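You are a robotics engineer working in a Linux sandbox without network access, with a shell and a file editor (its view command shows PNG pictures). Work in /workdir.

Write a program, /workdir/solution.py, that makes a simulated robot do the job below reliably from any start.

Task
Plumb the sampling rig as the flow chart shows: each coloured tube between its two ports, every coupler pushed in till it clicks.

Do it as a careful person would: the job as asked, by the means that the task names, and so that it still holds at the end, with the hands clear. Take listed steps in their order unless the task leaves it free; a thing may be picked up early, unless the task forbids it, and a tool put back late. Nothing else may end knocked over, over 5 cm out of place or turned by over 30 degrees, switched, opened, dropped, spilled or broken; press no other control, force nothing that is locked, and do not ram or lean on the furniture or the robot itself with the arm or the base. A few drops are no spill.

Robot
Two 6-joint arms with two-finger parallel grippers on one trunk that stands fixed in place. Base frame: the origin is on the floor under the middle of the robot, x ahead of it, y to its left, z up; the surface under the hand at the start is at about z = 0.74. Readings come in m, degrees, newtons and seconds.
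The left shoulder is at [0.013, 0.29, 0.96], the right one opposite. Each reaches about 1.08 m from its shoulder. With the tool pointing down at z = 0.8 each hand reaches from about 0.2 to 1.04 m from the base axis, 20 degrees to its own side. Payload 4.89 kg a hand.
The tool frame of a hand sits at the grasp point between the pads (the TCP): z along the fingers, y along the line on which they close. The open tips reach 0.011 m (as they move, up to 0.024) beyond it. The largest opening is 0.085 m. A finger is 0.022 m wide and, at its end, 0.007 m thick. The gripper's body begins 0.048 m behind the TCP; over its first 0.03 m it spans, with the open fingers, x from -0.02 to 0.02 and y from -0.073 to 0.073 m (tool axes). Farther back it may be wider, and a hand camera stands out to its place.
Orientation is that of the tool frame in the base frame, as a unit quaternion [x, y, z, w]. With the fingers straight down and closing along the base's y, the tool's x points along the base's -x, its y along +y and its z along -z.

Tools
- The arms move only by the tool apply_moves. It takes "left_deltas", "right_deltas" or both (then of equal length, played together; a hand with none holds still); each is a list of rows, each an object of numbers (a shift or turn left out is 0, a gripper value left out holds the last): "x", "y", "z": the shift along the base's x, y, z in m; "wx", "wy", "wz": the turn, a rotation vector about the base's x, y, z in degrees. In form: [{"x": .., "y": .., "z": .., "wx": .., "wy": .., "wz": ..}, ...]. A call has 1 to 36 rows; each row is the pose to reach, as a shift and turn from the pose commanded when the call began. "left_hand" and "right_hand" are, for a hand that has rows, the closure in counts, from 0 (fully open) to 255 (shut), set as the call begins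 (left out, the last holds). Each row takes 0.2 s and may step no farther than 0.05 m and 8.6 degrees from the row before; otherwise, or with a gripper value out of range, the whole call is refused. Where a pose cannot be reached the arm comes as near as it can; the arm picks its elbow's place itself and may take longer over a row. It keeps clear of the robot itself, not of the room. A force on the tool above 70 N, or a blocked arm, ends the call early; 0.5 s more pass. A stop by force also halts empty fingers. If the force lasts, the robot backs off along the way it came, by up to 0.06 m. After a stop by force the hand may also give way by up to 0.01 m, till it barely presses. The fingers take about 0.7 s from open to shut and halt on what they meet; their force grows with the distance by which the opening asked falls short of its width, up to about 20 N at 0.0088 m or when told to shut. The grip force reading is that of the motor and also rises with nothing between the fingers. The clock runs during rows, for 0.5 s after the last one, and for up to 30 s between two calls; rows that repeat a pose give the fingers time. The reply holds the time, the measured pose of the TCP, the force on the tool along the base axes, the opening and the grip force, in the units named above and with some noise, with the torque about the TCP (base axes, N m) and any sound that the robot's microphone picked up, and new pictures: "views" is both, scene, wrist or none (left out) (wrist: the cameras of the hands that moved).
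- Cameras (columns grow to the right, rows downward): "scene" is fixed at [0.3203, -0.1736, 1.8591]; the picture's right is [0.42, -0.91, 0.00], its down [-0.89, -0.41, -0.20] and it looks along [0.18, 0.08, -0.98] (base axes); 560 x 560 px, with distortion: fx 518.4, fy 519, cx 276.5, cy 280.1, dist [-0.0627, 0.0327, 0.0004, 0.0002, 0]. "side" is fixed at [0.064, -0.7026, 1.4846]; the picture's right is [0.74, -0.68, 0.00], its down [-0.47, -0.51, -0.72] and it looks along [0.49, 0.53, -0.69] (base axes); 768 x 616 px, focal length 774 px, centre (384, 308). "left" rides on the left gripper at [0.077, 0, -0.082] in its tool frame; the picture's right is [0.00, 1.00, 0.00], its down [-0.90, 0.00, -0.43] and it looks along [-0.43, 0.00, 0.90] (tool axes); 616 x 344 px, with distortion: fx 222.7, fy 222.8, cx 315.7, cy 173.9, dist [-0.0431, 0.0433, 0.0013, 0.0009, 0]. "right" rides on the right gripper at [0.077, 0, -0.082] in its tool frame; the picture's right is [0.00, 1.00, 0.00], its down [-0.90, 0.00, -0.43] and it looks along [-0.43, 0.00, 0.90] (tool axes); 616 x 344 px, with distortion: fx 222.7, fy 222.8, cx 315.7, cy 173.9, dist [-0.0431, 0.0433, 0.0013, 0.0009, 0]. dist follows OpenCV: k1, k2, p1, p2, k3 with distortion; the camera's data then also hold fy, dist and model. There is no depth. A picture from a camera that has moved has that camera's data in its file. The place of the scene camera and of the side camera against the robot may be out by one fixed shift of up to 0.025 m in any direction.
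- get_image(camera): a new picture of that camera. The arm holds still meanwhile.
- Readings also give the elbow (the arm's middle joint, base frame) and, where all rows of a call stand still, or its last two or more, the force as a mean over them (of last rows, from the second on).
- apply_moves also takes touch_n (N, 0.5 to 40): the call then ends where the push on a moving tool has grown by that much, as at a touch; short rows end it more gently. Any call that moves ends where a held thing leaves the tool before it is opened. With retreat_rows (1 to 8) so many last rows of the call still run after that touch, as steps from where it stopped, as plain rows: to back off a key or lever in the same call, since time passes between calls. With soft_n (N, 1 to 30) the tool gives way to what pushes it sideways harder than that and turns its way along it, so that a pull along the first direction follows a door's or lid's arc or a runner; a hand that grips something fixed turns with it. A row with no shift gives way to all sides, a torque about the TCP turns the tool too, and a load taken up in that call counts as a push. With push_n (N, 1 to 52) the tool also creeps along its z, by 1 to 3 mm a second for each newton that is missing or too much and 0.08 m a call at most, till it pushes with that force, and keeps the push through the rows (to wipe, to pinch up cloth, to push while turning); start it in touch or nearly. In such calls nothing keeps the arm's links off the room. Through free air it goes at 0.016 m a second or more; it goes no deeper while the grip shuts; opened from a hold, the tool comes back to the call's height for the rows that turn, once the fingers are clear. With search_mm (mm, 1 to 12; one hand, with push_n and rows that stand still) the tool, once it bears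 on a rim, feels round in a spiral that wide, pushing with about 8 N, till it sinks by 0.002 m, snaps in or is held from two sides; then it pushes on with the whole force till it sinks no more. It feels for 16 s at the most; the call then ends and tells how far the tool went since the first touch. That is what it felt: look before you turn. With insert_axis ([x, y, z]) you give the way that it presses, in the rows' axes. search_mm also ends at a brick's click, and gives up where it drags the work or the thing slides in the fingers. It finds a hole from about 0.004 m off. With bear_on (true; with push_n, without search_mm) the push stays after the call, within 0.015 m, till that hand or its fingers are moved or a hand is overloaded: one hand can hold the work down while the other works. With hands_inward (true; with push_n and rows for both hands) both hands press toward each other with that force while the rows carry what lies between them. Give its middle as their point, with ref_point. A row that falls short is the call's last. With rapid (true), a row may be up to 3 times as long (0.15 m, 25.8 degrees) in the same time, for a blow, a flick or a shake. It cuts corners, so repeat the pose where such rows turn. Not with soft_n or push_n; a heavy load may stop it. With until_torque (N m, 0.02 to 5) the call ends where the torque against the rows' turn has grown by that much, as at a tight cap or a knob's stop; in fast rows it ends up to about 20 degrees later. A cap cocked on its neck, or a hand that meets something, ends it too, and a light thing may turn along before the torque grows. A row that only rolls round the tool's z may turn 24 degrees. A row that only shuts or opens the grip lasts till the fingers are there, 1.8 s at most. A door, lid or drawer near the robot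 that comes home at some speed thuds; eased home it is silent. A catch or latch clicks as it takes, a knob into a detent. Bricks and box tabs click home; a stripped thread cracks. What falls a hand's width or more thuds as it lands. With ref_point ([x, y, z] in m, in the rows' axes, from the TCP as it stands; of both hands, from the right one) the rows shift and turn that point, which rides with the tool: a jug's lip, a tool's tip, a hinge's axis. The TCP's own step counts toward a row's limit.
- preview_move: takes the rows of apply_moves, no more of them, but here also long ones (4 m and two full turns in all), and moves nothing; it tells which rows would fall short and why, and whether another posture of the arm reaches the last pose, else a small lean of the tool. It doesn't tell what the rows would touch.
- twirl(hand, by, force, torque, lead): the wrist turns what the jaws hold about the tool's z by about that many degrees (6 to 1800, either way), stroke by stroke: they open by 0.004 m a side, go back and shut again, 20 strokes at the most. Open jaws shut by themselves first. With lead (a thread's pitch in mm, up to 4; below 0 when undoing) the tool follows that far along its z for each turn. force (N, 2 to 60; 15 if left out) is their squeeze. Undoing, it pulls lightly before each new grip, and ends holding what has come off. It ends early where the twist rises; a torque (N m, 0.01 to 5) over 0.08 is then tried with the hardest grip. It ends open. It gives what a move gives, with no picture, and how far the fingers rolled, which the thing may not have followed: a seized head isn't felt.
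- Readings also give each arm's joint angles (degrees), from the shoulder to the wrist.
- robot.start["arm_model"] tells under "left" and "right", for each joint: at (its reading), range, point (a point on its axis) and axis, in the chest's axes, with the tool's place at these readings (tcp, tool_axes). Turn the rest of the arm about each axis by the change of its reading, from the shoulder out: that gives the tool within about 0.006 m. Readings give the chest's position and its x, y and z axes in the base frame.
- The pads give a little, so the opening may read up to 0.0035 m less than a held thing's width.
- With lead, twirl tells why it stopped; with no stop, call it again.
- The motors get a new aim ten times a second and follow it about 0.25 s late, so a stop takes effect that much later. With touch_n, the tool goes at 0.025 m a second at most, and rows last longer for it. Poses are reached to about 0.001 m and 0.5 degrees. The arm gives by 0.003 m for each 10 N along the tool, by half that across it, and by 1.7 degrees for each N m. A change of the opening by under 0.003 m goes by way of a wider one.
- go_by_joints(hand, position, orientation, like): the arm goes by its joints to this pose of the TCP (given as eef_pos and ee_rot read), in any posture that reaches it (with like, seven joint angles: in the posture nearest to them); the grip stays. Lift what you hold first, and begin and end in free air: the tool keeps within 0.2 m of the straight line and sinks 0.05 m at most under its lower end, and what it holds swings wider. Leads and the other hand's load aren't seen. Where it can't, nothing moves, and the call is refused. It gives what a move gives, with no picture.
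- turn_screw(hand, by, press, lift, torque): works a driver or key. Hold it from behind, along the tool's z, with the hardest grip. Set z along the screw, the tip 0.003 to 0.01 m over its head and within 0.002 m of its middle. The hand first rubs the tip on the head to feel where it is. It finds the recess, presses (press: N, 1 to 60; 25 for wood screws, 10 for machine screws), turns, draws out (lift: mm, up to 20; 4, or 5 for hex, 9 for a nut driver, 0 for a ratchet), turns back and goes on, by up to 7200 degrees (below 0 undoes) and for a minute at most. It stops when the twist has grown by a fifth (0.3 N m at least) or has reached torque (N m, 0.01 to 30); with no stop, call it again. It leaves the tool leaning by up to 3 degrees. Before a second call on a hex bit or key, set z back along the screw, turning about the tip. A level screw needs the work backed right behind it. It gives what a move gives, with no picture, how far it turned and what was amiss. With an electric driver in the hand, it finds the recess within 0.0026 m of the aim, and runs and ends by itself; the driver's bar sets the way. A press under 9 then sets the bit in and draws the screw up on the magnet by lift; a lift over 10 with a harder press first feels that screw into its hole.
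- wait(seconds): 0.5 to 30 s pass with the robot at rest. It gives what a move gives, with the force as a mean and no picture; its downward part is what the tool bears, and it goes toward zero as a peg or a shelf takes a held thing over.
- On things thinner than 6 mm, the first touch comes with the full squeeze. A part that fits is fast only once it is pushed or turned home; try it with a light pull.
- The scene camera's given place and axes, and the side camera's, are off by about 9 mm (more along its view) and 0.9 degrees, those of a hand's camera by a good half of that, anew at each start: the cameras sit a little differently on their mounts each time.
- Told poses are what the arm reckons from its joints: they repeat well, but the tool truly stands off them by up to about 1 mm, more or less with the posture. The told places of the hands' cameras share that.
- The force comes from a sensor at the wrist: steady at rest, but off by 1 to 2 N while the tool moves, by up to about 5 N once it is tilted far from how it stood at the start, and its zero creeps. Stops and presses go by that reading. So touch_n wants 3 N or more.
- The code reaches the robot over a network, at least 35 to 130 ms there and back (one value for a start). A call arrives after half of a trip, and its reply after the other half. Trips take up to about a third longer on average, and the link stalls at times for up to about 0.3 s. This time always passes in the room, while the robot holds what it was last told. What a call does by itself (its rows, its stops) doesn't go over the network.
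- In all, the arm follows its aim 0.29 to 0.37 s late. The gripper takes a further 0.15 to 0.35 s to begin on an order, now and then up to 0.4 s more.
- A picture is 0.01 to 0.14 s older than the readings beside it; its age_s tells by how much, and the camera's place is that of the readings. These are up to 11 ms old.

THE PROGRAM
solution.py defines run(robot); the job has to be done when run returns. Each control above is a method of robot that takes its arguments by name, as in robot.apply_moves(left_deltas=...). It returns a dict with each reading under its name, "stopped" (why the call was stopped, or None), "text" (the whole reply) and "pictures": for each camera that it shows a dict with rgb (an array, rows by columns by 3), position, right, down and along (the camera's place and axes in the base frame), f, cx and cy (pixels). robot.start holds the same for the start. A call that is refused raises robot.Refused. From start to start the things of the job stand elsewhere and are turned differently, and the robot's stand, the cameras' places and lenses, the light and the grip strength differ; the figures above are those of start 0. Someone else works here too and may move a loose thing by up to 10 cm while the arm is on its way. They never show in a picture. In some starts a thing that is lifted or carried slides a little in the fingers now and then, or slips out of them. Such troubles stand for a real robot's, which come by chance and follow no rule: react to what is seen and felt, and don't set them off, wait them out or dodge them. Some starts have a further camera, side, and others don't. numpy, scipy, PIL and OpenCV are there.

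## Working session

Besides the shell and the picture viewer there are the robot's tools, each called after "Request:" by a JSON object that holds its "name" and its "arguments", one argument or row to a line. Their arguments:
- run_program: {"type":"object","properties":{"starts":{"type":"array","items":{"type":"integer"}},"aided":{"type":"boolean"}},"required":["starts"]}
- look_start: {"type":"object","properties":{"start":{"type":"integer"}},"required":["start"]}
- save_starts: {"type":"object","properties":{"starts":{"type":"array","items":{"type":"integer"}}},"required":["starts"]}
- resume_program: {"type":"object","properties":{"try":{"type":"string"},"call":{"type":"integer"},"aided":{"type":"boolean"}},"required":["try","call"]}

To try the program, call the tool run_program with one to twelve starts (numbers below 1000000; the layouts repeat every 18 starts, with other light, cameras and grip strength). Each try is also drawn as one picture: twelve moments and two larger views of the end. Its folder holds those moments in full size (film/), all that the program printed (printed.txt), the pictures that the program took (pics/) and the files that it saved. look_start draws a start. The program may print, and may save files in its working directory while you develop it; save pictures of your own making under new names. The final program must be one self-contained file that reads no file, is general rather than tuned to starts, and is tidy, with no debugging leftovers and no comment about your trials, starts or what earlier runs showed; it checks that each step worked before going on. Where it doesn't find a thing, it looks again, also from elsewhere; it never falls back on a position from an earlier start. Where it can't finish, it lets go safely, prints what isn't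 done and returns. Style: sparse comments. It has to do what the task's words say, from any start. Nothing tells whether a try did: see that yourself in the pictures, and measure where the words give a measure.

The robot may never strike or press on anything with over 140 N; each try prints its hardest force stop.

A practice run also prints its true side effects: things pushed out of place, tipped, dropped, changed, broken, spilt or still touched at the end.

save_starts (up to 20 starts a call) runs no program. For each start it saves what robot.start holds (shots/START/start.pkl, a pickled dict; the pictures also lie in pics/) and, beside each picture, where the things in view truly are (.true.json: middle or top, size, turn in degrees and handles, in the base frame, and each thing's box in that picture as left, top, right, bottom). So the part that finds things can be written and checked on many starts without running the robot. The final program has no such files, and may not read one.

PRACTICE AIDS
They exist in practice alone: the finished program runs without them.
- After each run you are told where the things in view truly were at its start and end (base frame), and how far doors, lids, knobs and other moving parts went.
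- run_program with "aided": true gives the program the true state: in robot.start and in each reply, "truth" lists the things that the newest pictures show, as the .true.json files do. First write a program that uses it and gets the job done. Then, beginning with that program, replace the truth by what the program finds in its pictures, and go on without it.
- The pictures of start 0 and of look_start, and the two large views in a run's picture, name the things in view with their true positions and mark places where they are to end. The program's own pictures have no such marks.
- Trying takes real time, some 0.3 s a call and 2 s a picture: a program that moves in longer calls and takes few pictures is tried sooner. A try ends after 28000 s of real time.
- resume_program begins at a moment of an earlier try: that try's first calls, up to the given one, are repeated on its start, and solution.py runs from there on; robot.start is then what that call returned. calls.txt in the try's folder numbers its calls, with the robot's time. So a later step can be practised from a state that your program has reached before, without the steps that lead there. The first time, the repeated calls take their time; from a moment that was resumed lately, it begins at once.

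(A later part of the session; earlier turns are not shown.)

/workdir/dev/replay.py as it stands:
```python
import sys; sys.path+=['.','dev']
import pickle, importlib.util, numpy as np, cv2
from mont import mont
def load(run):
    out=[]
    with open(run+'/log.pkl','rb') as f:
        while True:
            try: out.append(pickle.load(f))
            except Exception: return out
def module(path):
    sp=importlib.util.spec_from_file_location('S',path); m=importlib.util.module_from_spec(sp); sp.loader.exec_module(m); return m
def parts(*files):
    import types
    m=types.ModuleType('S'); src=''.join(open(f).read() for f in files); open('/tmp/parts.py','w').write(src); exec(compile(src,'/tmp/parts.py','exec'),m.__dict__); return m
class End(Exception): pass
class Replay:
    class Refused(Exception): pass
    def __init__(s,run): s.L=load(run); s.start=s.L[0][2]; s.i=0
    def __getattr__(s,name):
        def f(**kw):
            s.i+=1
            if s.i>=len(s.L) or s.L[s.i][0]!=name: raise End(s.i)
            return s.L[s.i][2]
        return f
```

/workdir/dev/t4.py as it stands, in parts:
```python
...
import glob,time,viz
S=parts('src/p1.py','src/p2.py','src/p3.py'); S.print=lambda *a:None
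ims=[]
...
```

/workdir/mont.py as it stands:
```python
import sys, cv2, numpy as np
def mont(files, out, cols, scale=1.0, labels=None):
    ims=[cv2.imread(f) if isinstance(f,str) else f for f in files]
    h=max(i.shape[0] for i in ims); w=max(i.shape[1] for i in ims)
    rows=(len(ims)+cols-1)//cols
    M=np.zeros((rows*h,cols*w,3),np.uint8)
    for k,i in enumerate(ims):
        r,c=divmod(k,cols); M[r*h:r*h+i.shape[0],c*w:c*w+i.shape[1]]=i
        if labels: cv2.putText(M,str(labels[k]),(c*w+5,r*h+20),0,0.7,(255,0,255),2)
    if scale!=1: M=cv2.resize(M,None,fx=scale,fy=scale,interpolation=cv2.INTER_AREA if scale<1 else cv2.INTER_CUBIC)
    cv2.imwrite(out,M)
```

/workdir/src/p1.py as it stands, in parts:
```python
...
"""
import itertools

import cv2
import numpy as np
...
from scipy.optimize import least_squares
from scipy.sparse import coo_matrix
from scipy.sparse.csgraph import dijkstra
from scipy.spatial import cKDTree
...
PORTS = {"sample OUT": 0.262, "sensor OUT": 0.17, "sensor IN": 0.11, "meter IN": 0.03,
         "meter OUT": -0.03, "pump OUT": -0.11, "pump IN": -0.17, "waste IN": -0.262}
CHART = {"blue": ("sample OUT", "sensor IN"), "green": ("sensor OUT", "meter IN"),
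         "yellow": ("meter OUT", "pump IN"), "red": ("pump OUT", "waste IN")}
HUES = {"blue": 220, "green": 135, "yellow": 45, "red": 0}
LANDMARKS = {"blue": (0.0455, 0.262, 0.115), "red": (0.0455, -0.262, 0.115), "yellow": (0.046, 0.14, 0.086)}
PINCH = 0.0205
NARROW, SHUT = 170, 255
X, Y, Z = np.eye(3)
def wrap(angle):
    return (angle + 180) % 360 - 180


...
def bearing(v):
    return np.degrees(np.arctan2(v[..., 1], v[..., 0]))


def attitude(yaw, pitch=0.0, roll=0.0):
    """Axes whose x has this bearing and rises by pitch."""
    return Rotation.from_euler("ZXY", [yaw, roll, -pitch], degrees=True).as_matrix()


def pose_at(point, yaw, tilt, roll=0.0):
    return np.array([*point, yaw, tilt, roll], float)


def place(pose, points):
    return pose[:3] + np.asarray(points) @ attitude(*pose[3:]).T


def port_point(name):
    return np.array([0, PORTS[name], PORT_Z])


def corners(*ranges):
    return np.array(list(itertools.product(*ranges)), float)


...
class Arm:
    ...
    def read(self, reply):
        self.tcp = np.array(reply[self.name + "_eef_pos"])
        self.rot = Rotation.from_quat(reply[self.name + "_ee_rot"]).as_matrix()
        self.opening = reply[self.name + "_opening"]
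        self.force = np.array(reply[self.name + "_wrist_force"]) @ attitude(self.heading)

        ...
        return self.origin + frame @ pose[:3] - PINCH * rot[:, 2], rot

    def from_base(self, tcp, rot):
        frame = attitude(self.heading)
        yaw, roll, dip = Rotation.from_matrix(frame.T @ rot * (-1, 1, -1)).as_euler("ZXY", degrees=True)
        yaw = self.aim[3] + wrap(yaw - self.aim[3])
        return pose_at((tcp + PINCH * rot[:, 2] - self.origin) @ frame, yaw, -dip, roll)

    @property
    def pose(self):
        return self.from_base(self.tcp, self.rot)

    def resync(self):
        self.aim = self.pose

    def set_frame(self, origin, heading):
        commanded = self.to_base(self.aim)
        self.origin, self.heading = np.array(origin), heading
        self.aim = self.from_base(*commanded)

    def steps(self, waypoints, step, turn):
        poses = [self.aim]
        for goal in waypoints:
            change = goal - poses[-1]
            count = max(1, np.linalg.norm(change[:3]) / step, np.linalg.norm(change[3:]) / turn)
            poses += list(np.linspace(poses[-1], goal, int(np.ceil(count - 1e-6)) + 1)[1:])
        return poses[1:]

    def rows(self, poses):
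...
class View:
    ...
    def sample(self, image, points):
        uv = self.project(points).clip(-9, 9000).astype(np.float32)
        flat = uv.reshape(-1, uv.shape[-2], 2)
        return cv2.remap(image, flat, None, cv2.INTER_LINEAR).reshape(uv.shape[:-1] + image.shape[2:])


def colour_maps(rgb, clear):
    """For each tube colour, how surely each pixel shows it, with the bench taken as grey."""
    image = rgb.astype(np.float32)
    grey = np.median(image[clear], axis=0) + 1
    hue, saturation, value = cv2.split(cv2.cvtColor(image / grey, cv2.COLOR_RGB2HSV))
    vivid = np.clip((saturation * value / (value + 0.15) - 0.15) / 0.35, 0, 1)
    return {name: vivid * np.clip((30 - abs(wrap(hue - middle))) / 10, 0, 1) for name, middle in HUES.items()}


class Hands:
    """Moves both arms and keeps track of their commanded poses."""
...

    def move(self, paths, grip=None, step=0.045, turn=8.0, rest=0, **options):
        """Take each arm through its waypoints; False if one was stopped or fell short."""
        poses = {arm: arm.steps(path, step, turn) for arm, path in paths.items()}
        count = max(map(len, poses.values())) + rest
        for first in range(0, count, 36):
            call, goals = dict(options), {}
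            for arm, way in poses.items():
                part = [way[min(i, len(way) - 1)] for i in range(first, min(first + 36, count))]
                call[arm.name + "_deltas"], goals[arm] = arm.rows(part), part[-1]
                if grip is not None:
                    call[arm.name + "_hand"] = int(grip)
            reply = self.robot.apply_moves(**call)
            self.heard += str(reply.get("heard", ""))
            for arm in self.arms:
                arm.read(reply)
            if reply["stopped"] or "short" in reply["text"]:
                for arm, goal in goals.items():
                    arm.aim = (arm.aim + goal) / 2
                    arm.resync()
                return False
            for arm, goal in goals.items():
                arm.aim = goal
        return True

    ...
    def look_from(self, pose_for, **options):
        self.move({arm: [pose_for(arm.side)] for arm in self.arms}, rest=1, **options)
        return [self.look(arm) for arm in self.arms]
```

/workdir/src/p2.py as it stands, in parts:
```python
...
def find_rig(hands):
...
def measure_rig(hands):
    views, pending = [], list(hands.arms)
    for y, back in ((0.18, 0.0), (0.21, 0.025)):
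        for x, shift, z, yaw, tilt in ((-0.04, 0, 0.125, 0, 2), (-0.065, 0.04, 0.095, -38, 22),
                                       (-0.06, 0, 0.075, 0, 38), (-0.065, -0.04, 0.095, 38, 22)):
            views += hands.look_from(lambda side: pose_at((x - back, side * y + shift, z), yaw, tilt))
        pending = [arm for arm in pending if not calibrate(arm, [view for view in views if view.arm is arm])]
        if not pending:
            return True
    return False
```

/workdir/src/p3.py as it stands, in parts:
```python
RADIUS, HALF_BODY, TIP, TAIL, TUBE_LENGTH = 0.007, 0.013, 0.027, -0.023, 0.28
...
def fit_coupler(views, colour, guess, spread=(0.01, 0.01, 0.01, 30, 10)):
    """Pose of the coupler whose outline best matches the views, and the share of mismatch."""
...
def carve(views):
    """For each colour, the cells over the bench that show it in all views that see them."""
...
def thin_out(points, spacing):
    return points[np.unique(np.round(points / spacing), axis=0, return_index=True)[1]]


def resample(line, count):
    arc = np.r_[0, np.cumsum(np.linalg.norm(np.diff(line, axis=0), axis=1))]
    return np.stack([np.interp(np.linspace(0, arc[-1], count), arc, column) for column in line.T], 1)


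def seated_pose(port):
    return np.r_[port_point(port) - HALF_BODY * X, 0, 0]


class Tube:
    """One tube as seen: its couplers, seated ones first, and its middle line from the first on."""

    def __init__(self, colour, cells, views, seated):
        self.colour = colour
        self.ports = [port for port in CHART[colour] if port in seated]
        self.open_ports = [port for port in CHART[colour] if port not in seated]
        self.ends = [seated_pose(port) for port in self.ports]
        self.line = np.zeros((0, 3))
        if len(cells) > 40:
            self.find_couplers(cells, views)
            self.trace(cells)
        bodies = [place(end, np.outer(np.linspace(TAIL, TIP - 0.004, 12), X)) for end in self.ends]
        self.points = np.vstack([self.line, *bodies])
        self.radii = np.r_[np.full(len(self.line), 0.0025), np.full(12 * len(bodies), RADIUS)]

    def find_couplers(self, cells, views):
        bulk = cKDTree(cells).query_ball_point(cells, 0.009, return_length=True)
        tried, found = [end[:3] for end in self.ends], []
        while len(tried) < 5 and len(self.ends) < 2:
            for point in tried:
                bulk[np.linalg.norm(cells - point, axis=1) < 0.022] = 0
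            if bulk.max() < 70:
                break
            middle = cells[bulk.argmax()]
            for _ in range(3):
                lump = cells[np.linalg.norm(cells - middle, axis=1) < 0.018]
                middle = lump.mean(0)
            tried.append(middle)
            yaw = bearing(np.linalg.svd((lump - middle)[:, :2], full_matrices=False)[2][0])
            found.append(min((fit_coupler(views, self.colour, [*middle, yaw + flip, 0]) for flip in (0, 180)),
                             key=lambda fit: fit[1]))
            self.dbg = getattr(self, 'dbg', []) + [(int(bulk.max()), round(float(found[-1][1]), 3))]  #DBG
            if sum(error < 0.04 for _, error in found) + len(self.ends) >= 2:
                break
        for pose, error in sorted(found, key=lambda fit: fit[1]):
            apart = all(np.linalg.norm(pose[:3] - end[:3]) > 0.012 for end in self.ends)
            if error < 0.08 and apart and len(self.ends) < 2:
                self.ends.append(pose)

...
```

```bash
cd /workdir && python - <<'E'
import re
s=open('src/p1.py').read()
s=s.replace("from scipy.sparse import coo_matrix\n","")
s=s.replace("import itertools\n","import itertools\nfrom collections import Counter, namedtuple\n")
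s=s.replace('''HUES = {"blue": 220, "green": 135, "yellow": 45, "red": 0}''','''HUE_SATURATION = {"blue": (218, 0.64), "green": (133, 0.48), "yellow": (43, 0.68), "red": (2, 0.7)}''')
s=s.replace('''    vivid = np.clip((saturation * value / (value + 0.15) - 0.15) / 0.35, 0, 1)
    return {name: vivid * np.clip((30 - abs(wrap(hue - middle))) / 10, 0, 1) for name, middle in HUES.items()}
''','''    vivid = saturation * value / (value + 0.15)
    return {name: np.clip(2 * vivid / full - 0.43, 0, 1) * np.clip((26 - abs(wrap(hue - middle))) / 10, 0, 1)
            for name, (middle, full) in HUE_SATURATION.items()}
''')
s=s.replace('''    return Rotation.from_euler("ZXY", [yaw, roll, -pitch], degrees=True).as_matrix()''','''    return Rotation.from_euler("ZXY", np.stack(np.broadcast_arrays(yaw, roll, -pitch), -1), degrees=True).as_matrix()''')
open('src/p1.py','w').write(s)

s=open('src/p3.py').read()
i=s.index('def seated_pose')
s=s[:i]+'''def seated_pose(port):
    return np.r_[port_point(port) - HALF_BODY * X, 0, 0]


def find_couplers(views, colour, cells, known):
    """The known couplers, and those that fit the bulkiest lumps of cells, two at most."""
    bulk = cKDTree(cells).query_ball_point(cells, 0.009, return_length=True)
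    tried, found, ends = [end[:3] for end in known], [], list(known)
    while len(tried) < 5 and sum(error < 0.035 for _, error in found) + len(known) < 2:
        for point in tried:
            bulk[np.linalg.norm(cells - point, axis=1) < 0.022] = 0
        if bulk.max() < 70:
            break
        middle = cells[bulk.argmax()]
        for _ in range(3):
            lump = cells[np.linalg.norm(cells - middle, axis=1) < 0.018]
            middle = lump.mean(0)
        tried.append(middle)
        yaw = bearing(np.linalg.svd((lump - middle)[:, :2], full_matrices=False)[2][0])
        found.append(min((fit_coupler(views, colour, [*middle, yaw + flip, 0]) for flip in (0, 180)),
                         key=lambda fit: fit[1]))
    for pose, error in sorted(found, key=lambda fit: fit[1]):
        if error < 0.08 and all(np.linalg.norm(pose[:3] - end[:3]) > 0.012 for end in ends):
            ends.append(pose)
    FITS[colour] = [round(float(error), 3) for _, error in found]  #DBG
    return ends[:2]
FITS = {}  #DBG


def trace(cells, ends):
    """The tube's middle line from the first coupler's tail to the second's, or as far as it is seen."""
    nodes, tree = thin_out(cells, 0.004), cKDTree(cells)
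    for _ in range(3):
        nodes = np.array([cells[near].mean(0) for near in tree.query_ball_point(nodes, 0.008)])
    nodes = thin_out(nodes, 0.003)
    for end in ends:
        nodes = nodes[np.linalg.norm(nodes - end[:3], axis=1) > -TAIL]
    nodes = np.vstack([place(end, TAIL * X) for end in ends] + [nodes])
    gaps = np.linalg.norm(nodes[:, None] - nodes, axis=2)
    path = [1]
    if len(ends) < 2:
        gaps[gaps > 0.05] = 0
        path = [np.nan_to_num(dijkstra(gaps, indices=0), posinf=-1).argmax()]
    before = dijkstra(1e6 * gaps ** 2, indices=0, return_predecessors=True)[1]
    while before[path[-1]] >= 0:
        path.append(before[path[-1]])
    line = resample(nodes[path[::-1]], 71)
    line[2:-2] = ndimage.uniform_filter1d(line, 5, axis=0)[2:-2]
    return resample(line, 15)


LINKS = np.r_[TIP, -TAIL, np.full(14, TUBE_LENGTH / 14), -TAIL, TIP]
ARC = np.r_[0, np.cumsum(LINKS)]
COUPLER_NODES = (1, 17)
BEAD_ARC = np.linspace(0, ARC[-1], 77)
BEADS = np.array([np.interp(BEAD_ARC, ARC, row) for row in np.eye(len(ARC))]).T
BEAD_RADII = np.where(abs(np.minimum(BEAD_ARC, BEAD_ARC[::-1]) - TIP) < 0.01, RADIUS, 0.003)


def end_yaws(angles):
    """Bearings of the couplers, counted so that turning both to nil leaves the tube in a plain U."""
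    return angles[..., [0, -1]] - (180, 360)


class Tube:
    """A tube as a chain of nodes, from the tip of the coupler for its left port to that for its right one."""

    def __init__(self, colour, ends, line, seated):
        self.colour, self.ports = colour, CHART[colour]
        self.loose = [i for i, port in enumerate(self.ports) if port not in seated]
        nodes = np.vstack([place(ends[0], TIP * X), ends[0][:3], line, ends[1][:3], place(ends[1], TIP * X)])
        angles = np.unwrap(bearing(np.diff(nodes, axis=0)), period=360)
        if self.loose == [0] or (len(self.loose) == 2 and angles.mean() % 360 < 180):
            ends, nodes, angles = ends[::-1], nodes[::-1], angles[::-1] + 180
        excess = {(0,): angles[-1] - 360, (1,): angles[0] - 180}.get(tuple(self.loose), angles.mean() - 270)
        self.nodes, self.angles, self.beads = nodes, angles - 360 * round(excess / 360), BEADS @ nodes
        self.ends = [np.r_[end[:3], yaw, end[4]] for end, yaw in zip(ends, end_yaws(self.angles))]


def find_tubes(views, seated):
    tubes = {}
    for colour, cells in carve(views).items():
        known = [seated_pose(port) for port in CHART[colour] if port in seated]
        ends = find_couplers(views, colour, cells, known) if len(cells) > 40 else []
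        if not ends:
            continue
        line = trace(cells, ends)
        length = np.linalg.norm(np.diff(line, axis=0), axis=1).sum()
        FITS[colour].append(round(float(length), 2))  #DBG
        if len(ends) == 2 and (len(known) == 2 or 0.7 < length / TUBE_LENGTH < 1.25):
            tubes[colour] = Tube(colour, ends, line, seated)
    return tubes
'''
open('src/p3.py','w').write(s)
E
cat > dev/viz.py <<'E'
import numpy as np, cv2
COL={'blue':(255,80,0),'green':(0,200,0),'yellow':(0,210,255),'red':(0,0,255)}
SC=500
def px(p): return (int((0.62-p[1])*SC),int((0.08-p[0])*SC))
def chain(im,nodes,col,w=1):
    cv2.polylines(im,[np.array([px(p) for p in nodes])],False,col,w,cv2.LINE_AA)
def draw(S,tubes,label=''):
    im=np.full((int(0.43*SC),int(1.24*SC),3),60,np.uint8)
    cv2.rectangle(im,px((0.066,0.294)),px((0,-0.294)),(120,120,120),-1)
    cv2.line(im,px((-0.33,0.7)),px((-0.33,-0.7)),(0,0,0),1); im[:,0]=0
    for n,y in S.PORTS.items(): cv2.circle(im,px((0.005,y)),2,COL[[c for c in S.CHART if n in S.CHART[c]][0]],-1)
    for t in tubes.values():
        chain(im,t.nodes,COL[t.colour],2)
        for e in t.ends:
            cv2.line(im,px(S.place(e,-0.01*S.X)),px(S.place(e,0.01*S.X)),COL[t.colour],6)
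        for i in t.loose:
            e=t.ends[i]
            cv2.putText(im,'%.0f/%.0f'%(e[2]*1000,e[4]),px(e+[0.015,0.02,0,0,0]),0,0.35,(255,255,255))
    cv2.putText(im,label,(5,15),0,0.45,(255,255,255))
    return im
E
cat > dev/t3.py <<'E'
from replay import *
import glob,time,viz
S=parts('src/p1.py','src/p2.py','src/p3.py'); S.print=lambda *a:None
ims=[];E=[];ALL={}
for run in sorted(glob.glob('runs/005_*')):
    R=Replay(run); h=S.Hands(R); S.find_rig(h); S.measure_rig(h)
    V=h.look_from(lambda s:h.arms[0].aim)+h.look_from(lambda s:h.arms[0].aim)
    t0=time.time(); T=S.find_tubes(V,[]); t1=time.time()
    print(run,round(t1-t0,1),S.FITS)
    o=np.round((h.arms[0].origin-[0.025,0,0.04])/0.05)*0.05+[0.025,0,0.04]
    ALL[run[9:]]=(o,{c:(t.ends,t.nodes[2:-2]) for c,t in T.items()})
    for t in T.values():
        for e in t.ends:
            tr=np.array([x['centre'] for r in R.L for x in r[2].get('truth',[]) if x['name']==t.colour+' tube coupler'])-o
            d=S.place(e,0.002*S.X)-tr; E.append(np.r_[d[np.linalg.norm(d,axis=1).argmin()]*1000,e[4]])
    ims.append(viz.draw(S,T,run))
pickle.dump(ALL,open('dev/layouts.pkl','wb'))
E=np.array(E); print(len(E),E.mean(0).round(2),E.std(0).round(2),abs(E).max(0).round(2))
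mont(ims,'v/a.png',3)
E
python -c "import numpy,scipy;print(numpy.__version__,scipy.__version__)"; python dev/t3.py
```

```text
2.3.5 1.16.1
runs/005_start1 5.3 {'blue': [0.018, 0.018, 0.28], 'green': [0.028, 0.019, 0.28], 'yellow': [0.016, 0.016, 0.28], 'red': [0.018, 0.007, 0.28]}
runs/005_start10 4.8 {'blue': [0.018, 0.017, 0.28], 'green': [0.03, 0.021, 0.28], 'yellow': [0.018, 0.013, 0.28], 'red': [0.009, 0.014, 0.28]}
runs/005_start11 5.0 {'blue': [0.013, 0.022, 0.28], 'green': [0.024, 0.026, 0.28], 'yellow': [0.025, 0.023, 0.28], 'red': [0.009, 0.02, 0.28]}
runs/005_start12 6.5 {'blue': [0.019, 0.036, 0.16, 0.148, 0.169, 0.28], 'green': [0.034, 0.024, 0.28], 'yellow': [0.011, 0.029, 0.28], 'red': [0.008, 0.028, 0.28]}
runs/005_start13 4.9 {'blue': [0.015, 0.028, 0.28], 'green': [0.026, 0.017, 0.28], 'yellow': [0.014, 0.148, 0.14], 'red': [0.016, 0.009, 0.28]}
runs/005_start16 5.4 {'blue': [0.024, 0.02, 0.28], 'green': [0.022, 0.023, 0.28], 'yellow': [0.019, 0.066, 0.132, 0.3], 'red': [0.015, 0.009, 0.28]}
runs/005_start17 4.7 {'blue': [0.026, 0.022, 0.28], 'green': [0.034, 0.031, 0.28], 'yellow': [0.012, 0.023, 0.28], 'red': [0.011, 0.019, 0.28]}
runs/005_start2 4.9 {'blue': [0.016, 0.038, 0.28], 'green': [0.015, 0.036, 0.28], 'yellow': [0.01, 0.029, 0.28], 'red': [0.021, 0.007, 0.28]}
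runs/005_start3 4.9 {'blue': [0.02, 0.019, 0.28], 'green': [0.022, 0.024, 0.28], 'yellow': [0.02, 0.012, 0.28], 'red': [0.009, 0.02, 0.29]}
runs/005_start4 5.5 {'blue': [0.019, 0.019, 0.28], 'green': [0.033, 0.021, 0.28], 'yellow': [0.009, 0.014, 0.28], 'red': [0.014, 0.01, 0.28]}
runs/005_start7 5.2 {'blue': [0.013, 0.017, 0.28], 'green': [0.037, 0.016, 0.28], 'yellow': [0.01, 0.018, 0.28], 'red': [0.014, 0.009, 0.28]}
runs/005_start8 5.1 {'blue': [0.02, 0.019, 0.28], 'green': [0.02, 0.018, 0.28], 'yellow': [0.009, 0.013, 0.28], 'red': [0.009, 0.014, 0.28]}
94 [ 0.11 -0.17 -0.04  1.12] [0.58 1.11 1.12 1.49] [1.85 7.8  4.62 5.51]
```

```bash
cd /workdir && python - <<'E'
s=open('src/p1.py').read()
s=s.replace("NARROW, SHUT = 170, 255","WIDE, NARROW, SHUT = 150, 180, 255\nOPENINGS = {WIDE: 0.035, NARROW: 0.025}")
s=s.replace('''def port_point(name):''','''def backed(pose, distance):
    """The pose drawn back along the fingers."""
    return np.r_[place(pose, distance * Z), pose[3:]]


def port_point(name):''')
s=s.replace('''    def move(self, paths, grip=None''','''    def can_reach(self, paths):
        poses = {arm: arm.steps(path, 0.15, 45) for arm, path in paths.items()}
        count = max(map(len, poses.values()))
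        call = {arm.name + "_deltas": arm.rows(way + way[-1:] * (count - len(way))) for arm, way in poses.items()}
        try:
            return "short" not in self.robot.preview_move(**call)["text"]
        except self.robot.Refused:
            return False

    def move(self, paths, grip=None''')
s=s.replace('''        self.force = np.array(reply[self.name + "_wrist_force"]) @ attitude(self.heading)''','''        force = reply.get(self.name + "_mean force", reply[self.name + "_wrist_force"])
        self.force = np.array(force) @ attitude(self.heading)''')
s=s.replace('''    def resync(self):''','''    @property
    def parked(self):
        return pose_at((np.array([0.45, self.side * 0.68, 1.08]) - self.origin) @ attitude(self.heading), 0, 0)

    def resync(self):''')
open('src/p1.py','w').write(s)

s=open('src/p2.py').read()
s=s.replace('''(-0.06, 0, 0.075, 0, 38), (-0.065, -0.04, 0.095, 38, 22)):''','''(-0.05, 0.06, 0.06, 0, 24), (-0.06, 0, 0.075, 0, 38),
                                       (-0.05, -0.06, 0.06, 0, 24), (-0.065, -0.04, 0.095, 38, 22)):''')
open('src/p2.py','w').write(s)

s=open('src/p3.py').read()
s=s.replace('''        self.loose = [i for''','''        self.under = []
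        self.loose = [i for''')
s=s.replace('''def find_tubes(views, seated):''','''def note_crossing(views, pair):
    """Where two tubes cross, the one whose colour is broken there lies under the other."""
    lines = [resample(tube.nodes, 300) for tube in pair]
    gaps = np.linalg.norm(lines[0][:, None, :2] - lines[1][:, :2], axis=2)
    if gaps.min() < 0.003:
        pieces = [line[max(i - 8, 0):i + 9] for line, i in zip(lines, np.unravel_index(gaps.argmin(), gaps.shape))]
        whole = [sum(view.sample(view.colour[tube.colour], piece).min() for view in views)
                 for tube, piece in zip(pair, pieces)]
        top = int(np.argmax(whole))
        pair[1 - top].under.append(pair[top])


def find_tubes(views, seated):''')
s=s.replace('''            tubes[colour] = Tube(colour, ends, line, seated)
''','''            tubes[colour] = Tube(colour, ends, line, seated)
    for pair in itertools.combinations([tube for tube in tubes.values() if tube.loose], 2):
        note_crossing(views, pair)
''')
s=s.replace("error < 0.035","error < 0.04")
open('src/p3.py','w').write(s)
E
cat > src/p4.py <<'E'


TILT, CARRY_Z, GRIP_BACK = 15.0, 0.068, 0.002
UNITS = ((0.262, 0.032, 0.106), (0.14, 0.064, 0.086), (0, 0.064, 0.096), (-0.14, 0.064, 0.086), (-0.262, 0.032, 0.106))
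RIG = np.vstack([corners((0,), np.linspace(y - half, y + half, 11), (0.03, 0.06, top)) for y, half, top in UNITS]
                + [corners((-0.003,), np.linspace(-0.31, 0.31, 50), (0.002,)),
                   corners(np.linspace(0, 0.07, 6), (-0.31, 0.31), (0.002,)),
                   corners(np.linspace(0, 0.07, 6), (-0.294, 0.294), (0.06, 0.106)),
                   corners((0.03, 0.045, 0.06), (-0.277, -0.262, -0.247, -0.14, 0.247, 0.262, 0.277), (0.124,))])

Move = namedtuple("Move", "cost tube node grip grasp way port")


def clearance(poses, points, radii, grip=NARROW):
    """Least gap between these balls and the hand as it comes down its fingers' line to each pose."""
    poses = np.atleast_2d(poses)
    x, y, z = np.moveaxis((points - poses[:, None, :3]) @ attitude(*poses[:, 3:].T), -1, 0)
    top = z + radii + 0.003
    width = OPENINGS[grip] / 2 + np.interp(top, (0, 0.006, 0.035, 0.0425, 0.09), (0.007, 0.013, 0.013, 0.032, 0.054))
    depth = np.interp(top, (0.035, 0.055, 0.095, 0.1), (0.011, 0.02, 0.02, 0.038))
    fingers = np.maximum.reduce([abs(y) - width, abs(x) - depth, -0.0035 - z])
    camera = np.maximum.reduce([abs(y) - 0.03, abs(x + 0.021) - 0.077, 0.1 - z])
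    return (np.minimum(fingers, camera) - radii).min(-1)


def obstacles(tubes):
    return (np.vstack([RIG] + [tube.beads for tube in tubes]),
            np.concatenate([np.full(len(RIG), 0.003)] + [BEAD_RADII for _ in tubes]))


def grasp_at(point, yaw, tilt):
    """The pose that pinches this point with the fingers' corners just off the bench."""
    lowest = 0.0008 + 0.0035 * np.cos(np.radians(tilt)) + 0.011 * abs(np.sin(np.radians(tilt)))
    return pose_at((*point[:2], max(point[2], lowest)), yaw, tilt)


def coupler_grasp(end):
    return grasp_at(place(end, -GRIP_BACK * X), end[3], TILT + end[4])


def between(waypoints, count):
    return np.concatenate([np.linspace(a, b, count + 1, axis=-2)[..., 1:, :]
                           for a, b in zip(waypoints, waypoints[1:])], axis=-2)


RUB = dict(tube=50.0, coupler=150.0, air=0.13)  #DBG
def drag(tube, node, paths, raised):
    """How the tube comes to lie when a node is led along each path of (x, y, turn): it bends and rubs on the bench."""
    i, j = np.ogrid[:len(ARC), :len(LINKS)]
    lever = (1.0 * (j < i) - (j < node)) * LINKS
    bend = np.diff(np.eye(len(LINKS)), axis=0)
    stiffness = bend.T @ (np.r_[1e4, 100, np.full(13, 50), 100, 1e4][:, None] * bend)
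    clamp = 1e5 * (j[0] == node)
    friction = np.where(np.isin(i[:, 0], COUPLER_NODES), RUB['coupler'], RUB['tube'])
    if raised:
        friction[abs(ARC - ARC[node]) < RUB['air']] = 1
    for end in {0, 1} - set(tube.loose):
        reach = abs(ARC - ARC[COUPLER_NODES[end]])
        friction[reach < RUB['air']] = 1
        friction[reach < 0.03] = 1e5
    start = np.radians(tube.angles)
    angles, nodes = np.tile(start, (len(paths), 1)), tube.nodes[:, :2]

    def shape(at):
        along = np.stack([np.cos(angles), np.sin(angles)], -1)
        return tube.nodes[node, :2] + at[:, None, :2] + lever @ along, along @ [[0, 1], [-1, 0]]

    for at in np.swapaxes(paths, 0, 1):
        for _ in range(7):
            now, across = shape(at)
            weight = friction / (np.linalg.norm(now - nodes, axis=-1) + 2e-4)
            wall = 1e6 * ((now[..., 0] > -0.008) & (abs(now[..., 1]) < 0.31) & (friction < 1e5))
            pull = weight[..., None] * (now - nodes) + wall[..., None] * (now + 0.008) * (1, 0)
            slope = ((lever.T @ pull) * across).sum(-1) + angles @ stiffness
            slope += clamp * (angles - start - np.radians(at[:, 2:]))
            curvature = (lever.T * (weight + wall)[:, None]) @ lever * (across @ np.swapaxes(across, 1, 2))
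            angles -= np.linalg.solve(curvature + stiffness + np.diag(clamp), slope[..., None])[..., 0].clip(-0.3, 0.3)
        nodes = shape(at)[0]
    return np.dstack([nodes, np.full(nodes.shape[:2], 0.005)]), np.degrees(angles)


def intrusion(beads, colour):
    """How much of a tube lies where the finished loop of this colour hangs."""
    left, right = (PORTS[port] for port in CHART[colour])
    margin = np.where(BEAD_RADII == RADIUS, 0.035, 0.012)
    depth = np.minimum.reduce([left - beads[..., 1], beads[..., 1] - right, beads[..., 0] + 0.14]) + margin
    return np.clip(depth / 0.02, 0, 1).max(-1) + 3 * (depth > 0).mean(-1)


class Planner:
    """Chooses what to do next: plug a coupler in, or first shift a tube that is in the way or hard to get at."""

    def __init__(self, rig_distance):
        self.nearest = max(-0.28, 0.3 - rig_distance)
        self.tubes, self.bad_spots = [], []
        self.shifts, self.failures = Counter(), Counter()

    def others(self, tube):
        return [other for other in self.tubes if other is not tube]

    def tried_at(self, points):
        return sum(1.0 * (np.linalg.norm(points[..., :2] - spot[:2], axis=-1) < 0.015) for spot in self.bad_spots)

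    def awkwardness(self, tube, nodes, angles, ends):
        """For each lie of the tube, how hard these ends are to take and plug in; under 1 will do."""
        cost = np.clip((self.nearest - nodes[..., 0].min(1)) / 0.04, 0, None) ** 2
        cost += np.clip((abs(nodes[..., 1]).max(1) - 0.54) / 0.04, 0, None) ** 2
        for end in ends:
            poses = np.tile(pose_at(RADIUS * Z, 0, TILT), (len(nodes), 1))
            poses[:, :2], poses[:, 3] = nodes[:, COUPLER_NODES[end], :2], end_yaws(angles)[:, end]
            cost += np.clip(1 - clearance(poses, *obstacles(self.others(tube))) / 0.02, 0, 3)
            cost += np.clip((abs(poses[:, 3]) - 135) / 35, 0, None) + 0.5 * self.tried_at(poses)
        return cost

    def disorder(self, tube, nodes, angles, next_up):
        """Awkwardness, and how much the tube is in the way of the others."""
        cost, beads = self.awkwardness(tube, nodes, angles, tube.loose), BEADS @ nodes
        if tube is next_up:
            cost *= 2
        for other in self.others(tube):
            gap = cKDTree(other.beads[:, :2]).query(beads[..., :2], distance_upper_bound=0.03)[0].min(1)
            cost += np.clip(1.5 - gap / 0.02, 0, 1) * (1.5 if other is next_up else 0.5)
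            cost += intrusion(beads, other.colour) * (2 if other is next_up else 0.1 if other.loose else 0.5)
            for end in other.loose:
                gap = clearance(coupler_grasp(other.ends[end]), beads, BEAD_RADII)
                cost += np.clip(1 - gap / 0.015, 0, 1.5) * (1 if other is next_up else 0.3)
        return cost

    def room(self, tube, node, grasps, grip):
        far = abs(BEAD_ARC - ARC[node]) > 0.09
        return np.minimum(clearance(grasps, *obstacles(self.others(tube)), grip),
                          clearance(grasps, tube.beads[far], BEAD_RADII[far], grip))

    def plugs(self, tube):
        moves = []
        for end in tube.loose:
            node, port, grasp = COUPLER_NODES[end], tube.ports[end], coupler_grasp(tube.ends[end])
            room = self.room(tube, node, grasp, NARROW)[0]
            if room < 0 or self.tried_at(grasp) > 2:
                continue
            lifted = backed(grasp, max(CARRY_Z - grasp[2], 0.02) / np.cos(np.radians(grasp[4])))
            out = np.r_[min(lifted[0], -0.06), lifted[1:]]
            over = pose_at((-0.06, PORTS[port], CARRY_Z), 0, TILT)
            detours = np.array([(0.3, 0.5, 0), (0.5, 0.5, 0.06), (0.5, 0.5, 0.12), (1, 1, 0.08), (0.2, 0.2, 0.12)])
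            detours = detours[:1 if len(tube.loose) == 1 else None]
            vias = out + detours[:, [0, 0, 0, 1, 1, 1]] * (over - out)
            vias[:, 0] = np.minimum(vias[:, 0], np.maximum(vias[:, 0] - detours[:, 2], self.nearest + 0.03))
            costs = 2 * detours[:, 2] + 0.3 * max(0, 1 - room / 0.01) + 0.3 * self.tried_at(grasp)
            if len(tube.loose) == 2:
                paths = between(np.broadcast_arrays(grasp, out, vias, over, over + 0.045 * np.eye(6)[0]), 6) - grasp
                nodes, angles = drag(tube, node, paths[..., [0, 1, 3]], raised=True)
                costs += self.awkwardness(tube, nodes, angles, [1 - end])
                PRED.update({float(c): n for c, n in zip(costs, nodes)})  #DBG
            moves += [Move(cost, tube, node, NARROW, grasp, [lifted, out, via, over], port)
                      for cost, via in zip(costs, vias)]
        return sorted(moves, key=lambda move: move.cost)

    def holds(self, tube):
        """Places to take the tube for shifting it, as (cost, node, grip, grasp, skew), the best for each way round."""
        first, last = (1 if 0 in tube.loose else 8), (17 if 1 in tube.loose else 10)
        for node, flip in itertools.product((1, 4, 6, 8, 10, 12, 14, 17), (0, 180)):
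            if not first <= node <= last:
                continue
            bare = node not in COUPLER_NODES
            grip, yaw = WIDE if bare else NARROW, tube.angles[node - 1:node + 1].mean() + flip
            skews, tilts = corners((0, -25, 25, -42, 42) if bare else (0,), (0, 15, 30)).T
            grasps = np.array([grasp_at(tube.nodes[node], wrap(yaw + s), t) for s, t in zip(skews, tilts)])
            room = self.room(tube, node, grasps, grip)
            costs = 0.2 * bare + abs(skews) / 100 + tilts / 150 + 0.3 * np.clip(1 - room / 0.01, 0, 1)
            costs += 0.5 * self.tried_at(grasps) + 100 * ((room < 0) | (abs(grasps[:, 3]) > 165))
            best = costs.argmin()
            if costs[best] < 100:
                yield costs[best], node, grip, grasps[best], skews[best]

    def shifts_of(self, tube, next_up):
        now = self.disorder(tube, tube.nodes[None], tube.angles[None], next_up)[0]
        if now < 0.5 or self.shifts[tube.colour] >= (8 if tube is next_up else 3):
            return []
        far, heading, turn = corners((0.04, 0.08, 0.13, 0.19), np.radians(np.arange(0, 360, 30)), (-40, 0, 40)).T
        changes = np.zeros((len(far), 6))
        changes[:, 0], changes[:, 1], changes[:, 3] = far * np.cos(heading), far * np.sin(heading), turn
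        fixed = obstacles([other for other in self.others(tube) if len(other.loose) < 2])
        moves = []
        for cost, node, grip, grasp, skew in self.holds(tube):
            goals, lifted = grasp + changes, backed(grasp, 0.018)
            free = clearance(goals, *obstacles(self.others(tube)), grip) > 0.003
            free &= (goals[:, 0] > self.nearest) & (abs(goals[:, 3]) < 160)
            for share in (0.2, 0.4, 0.6, 0.8):
                free &= clearance(lifted + share * changes, *fixed) > 0
            if len(tube.loose) == 1:
                tail = (16, 2)[tube.loose[0]]
                free &= np.linalg.norm(goals[:, :3] - tube.nodes[tail], axis=1) < 0.88 * abs(ARC[node] - ARC[tail])
            if not free.any():
                continue
            paths = between([0 * changes[free], changes[free]], 10)[..., [0, 1, 3]] + (0, 0, skew)
            nodes, angles = drag(tube, node, paths, raised=False)
            after = self.disorder(tube, nodes, angles, next_up)
            costs = cost + after + 1.5 * far[free] + abs(turn[free]) / 400
            PRED.update({float(c): n for c, n in zip(costs, nodes)})  #DBG
            for best in costs.argsort()[:2]:
                if after[best] < now - 0.4:
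                    change = changes[free][best]
                    moves.append(Move(costs[best], tube, node, grip, grasp, [lifted, lifted + change, grasp + change], None))
        return sorted(moves, key=lambda move: move.cost)[:10]

    def in_the_way(self, tube):
        return [other for other in self.others(tube)
                if other.loose and (other in tube.under or intrusion(other.beads, tube.colour) > 0.6)]

    def rank(self, tube):
        cost = sum(1 + 2 * bool(other.under) for other in self.in_the_way(tube))
        return len(tube.loose) * 10 + 8 * (self.failures[tube.colour] // 3) + cost - tube.nodes[:, 0].mean()

    def moves(self, tubes):
        """Worthwhile moves, the best first."""
        self.tubes = list(tubes.values())
        for tube in sorted((tube for tube in self.tubes if tube.loose), key=self.rank):
            for other in self.in_the_way(tube):
                yield from self.shifts_of(other, tube)
            plugs = self.plugs(tube)
            yield from (move for move in plugs if move.cost < 1)
            yield from self.shifts_of(tube, tube)
            yield from (move for move in plugs if move.cost >= 1)
PRED = {}  #DBG
E
cat > dev/t6.py <<'E'
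from replay import *
import time,viz,copy
S=parts('src/p1.py','src/p2.py','src/p3.py','src/p4.py')
ALL=pickle.load(open('dev/layouts.pkl','rb'))
ims=[]
def remake(t,nodes,seated):
    nodes=nodes.copy(); nodes[:,2]=0.003; nodes[[0,1,2,16,17,18],2]=0.007
    ends=[np.r_[nodes[1],S.bearing(nodes[0]-nodes[1]),0],np.r_[nodes[17],S.bearing(nodes[18]-nodes[17]),0]]
    for i in (0,1):
        if t.ports[i] in seated:
            ends[i]=S.seated_pose(t.ports[i]); a=abs(S.ARC-S.ARC[(2,16)[i]]); nodes[:,2]=np.maximum(nodes[:,2],np.interp(a,[0,.04,.14],[.045,.04,.003]))
    line=nodes[2:-2]
    if t.ports[1] in seated and t.ports[0] not in seated: ends=ends[::-1]; line=line[::-1]
    return S.Tube(t.colour,ends,line,seated)
for name in sys.argv[1:]:
    o,D=ALL['start'+name]
    T={c:S.Tube(c,e,l,[]) for c,(e,l) in D.items()}; P=S.Planner(o[0]); seated=set()
    for k in range(20):
        t0=time.time(); m=next(P.moves(T),None)
        if m is None: break
        lab='%s %s n%d %s c%.2f'%(name,m.tube.colour,m.node,m.port,m.cost); print(lab,m.grasp.round(3)[3:5],round(time.time()-t0,1))
        im=viz.draw(S,T,lab); viz.chain(im,[m.grasp]+m.way,(255,255,255))
        if m.port and len(m.tube.loose)==1:
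            a,b=(S.PORTS[p] for p in m.tube.ports); u=np.linspace(0,np.pi,60); l=S.resample(np.c_[-0.036-0.1*np.sin(u)**0.8,(a+b)/2+(a-b)/2*np.cos(u),0*u],15); n=np.vstack([l[:2],l,l[-2:]])
        else:
            n=S.PRED[float(m.cost)]; viz.chain(im,n,(255,0,255)); ims.append(im)
        if m.port: seated.add(m.port)
        else: P.shifts[m.tube.colour]+=1
        T[m.tube.colour]=remake(m.tube,n,seated)
    print(name,len(seated))
mont(ims,'v/a.png',3)
E
python dev/t6.py 4 11 3 12
```

```text
4 red n1 pump OUT c0.00 [84.978 15.199] 0.0
4 red n17 waste IN c0.00 [-86.772  15.   ] 0.0
4 yellow n1 meter OUT c0.00 [98.635 16.196] 0.0
4 yellow n17 pump IN c0.24 [-0.016 15.   ] 0.0
4 blue n17 None c0.20 [-68.649   0.   ] 0.9
4 green n1 sensor OUT c0.52 [103.403  15.095] 0.0
4 green n17 meter IN c0.00 [ 3.299 15.   ] 0.0
4 blue n1 sample OUT c0.00 [95.37 15.  ] 0.0
4 blue n17 sensor IN c0.25 [-0.019 15.   ] 0.0
4 8
11 green n1 None c0.32 [-82.5   0. ] 0.8
11 yellow n12 None c2.17 [39.68 30.  ] 0.1
11 yellow n1 meter OUT c0.00 [52.557 15.   ] 0.0
11 yellow n17 pump IN c0.25 [7.0e-03 1.5e+01] 0.0
11 green n17 meter IN c0.00 [-73.047  15.   ] 0.0
11 green n1 sensor OUT c0.00 [100.302  15.   ] 0.0
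11 red n1 pump OUT c0.00 [83.203 16.154] 0.0
11 red n17 waste IN c0.24 [-0.017 15.   ] 0.0
11 blue n1 sample OUT c0.00 [90.676 17.175] 0.0
11 blue n17 sensor IN c0.00 [-122.337   15.   ] 0.0
11 8
3 red n10 None c0.63 [56.328  0.   ] 0.5
3 yellow n17 pump IN c0.45 [-89.552  18.145] 0.0
3 yellow n1 meter OUT c0.00 [-0.847 15.   ] 0.0
3 red n1 pump OUT c0.00 [24.087 15.   ] 0.0
3 red n17 waste IN c0.00 [-109.283   15.   ] 0.0
3 green n1 None c0.84 [-99.663   0.   ] 0.6
3 blue n17 sensor IN c0.10 [-77.857  14.984] 0.0
3 blue n1 sample OUT c0.00 [91.122 15.   ] 0.0
3 green n1 sensor OUT c0.00 [80.355 15.   ] 0.0
3 green n17 meter IN c0.25 [-0.017 15.   ] 0.0
3 8
12 yellow n17 pump IN c0.49 [-102.955   19.116] 0.0
12 yellow n1 meter OUT c0.00 [ 2.041 15.   ] 0.0
12 red n1 pump OUT c0.00 [91.867 16.141] 0.0
12 red n17 waste IN c0.24 [-0.017 15.   ] 0.0
12 blue n17 None c0.49 [-38.757  30.   ] 0.7
12 green n1 sensor OUT c0.00 [79.182 15.201] 0.0
12 green n17 meter IN c0.24 [-0.022 15.   ] 0.0
12 blue n1 sample OUT c0.00 [77.035 15.   ] 0.0
12 blue n17 sensor IN c0.25 [-0.018 15.   ] 0.0
12 8
```

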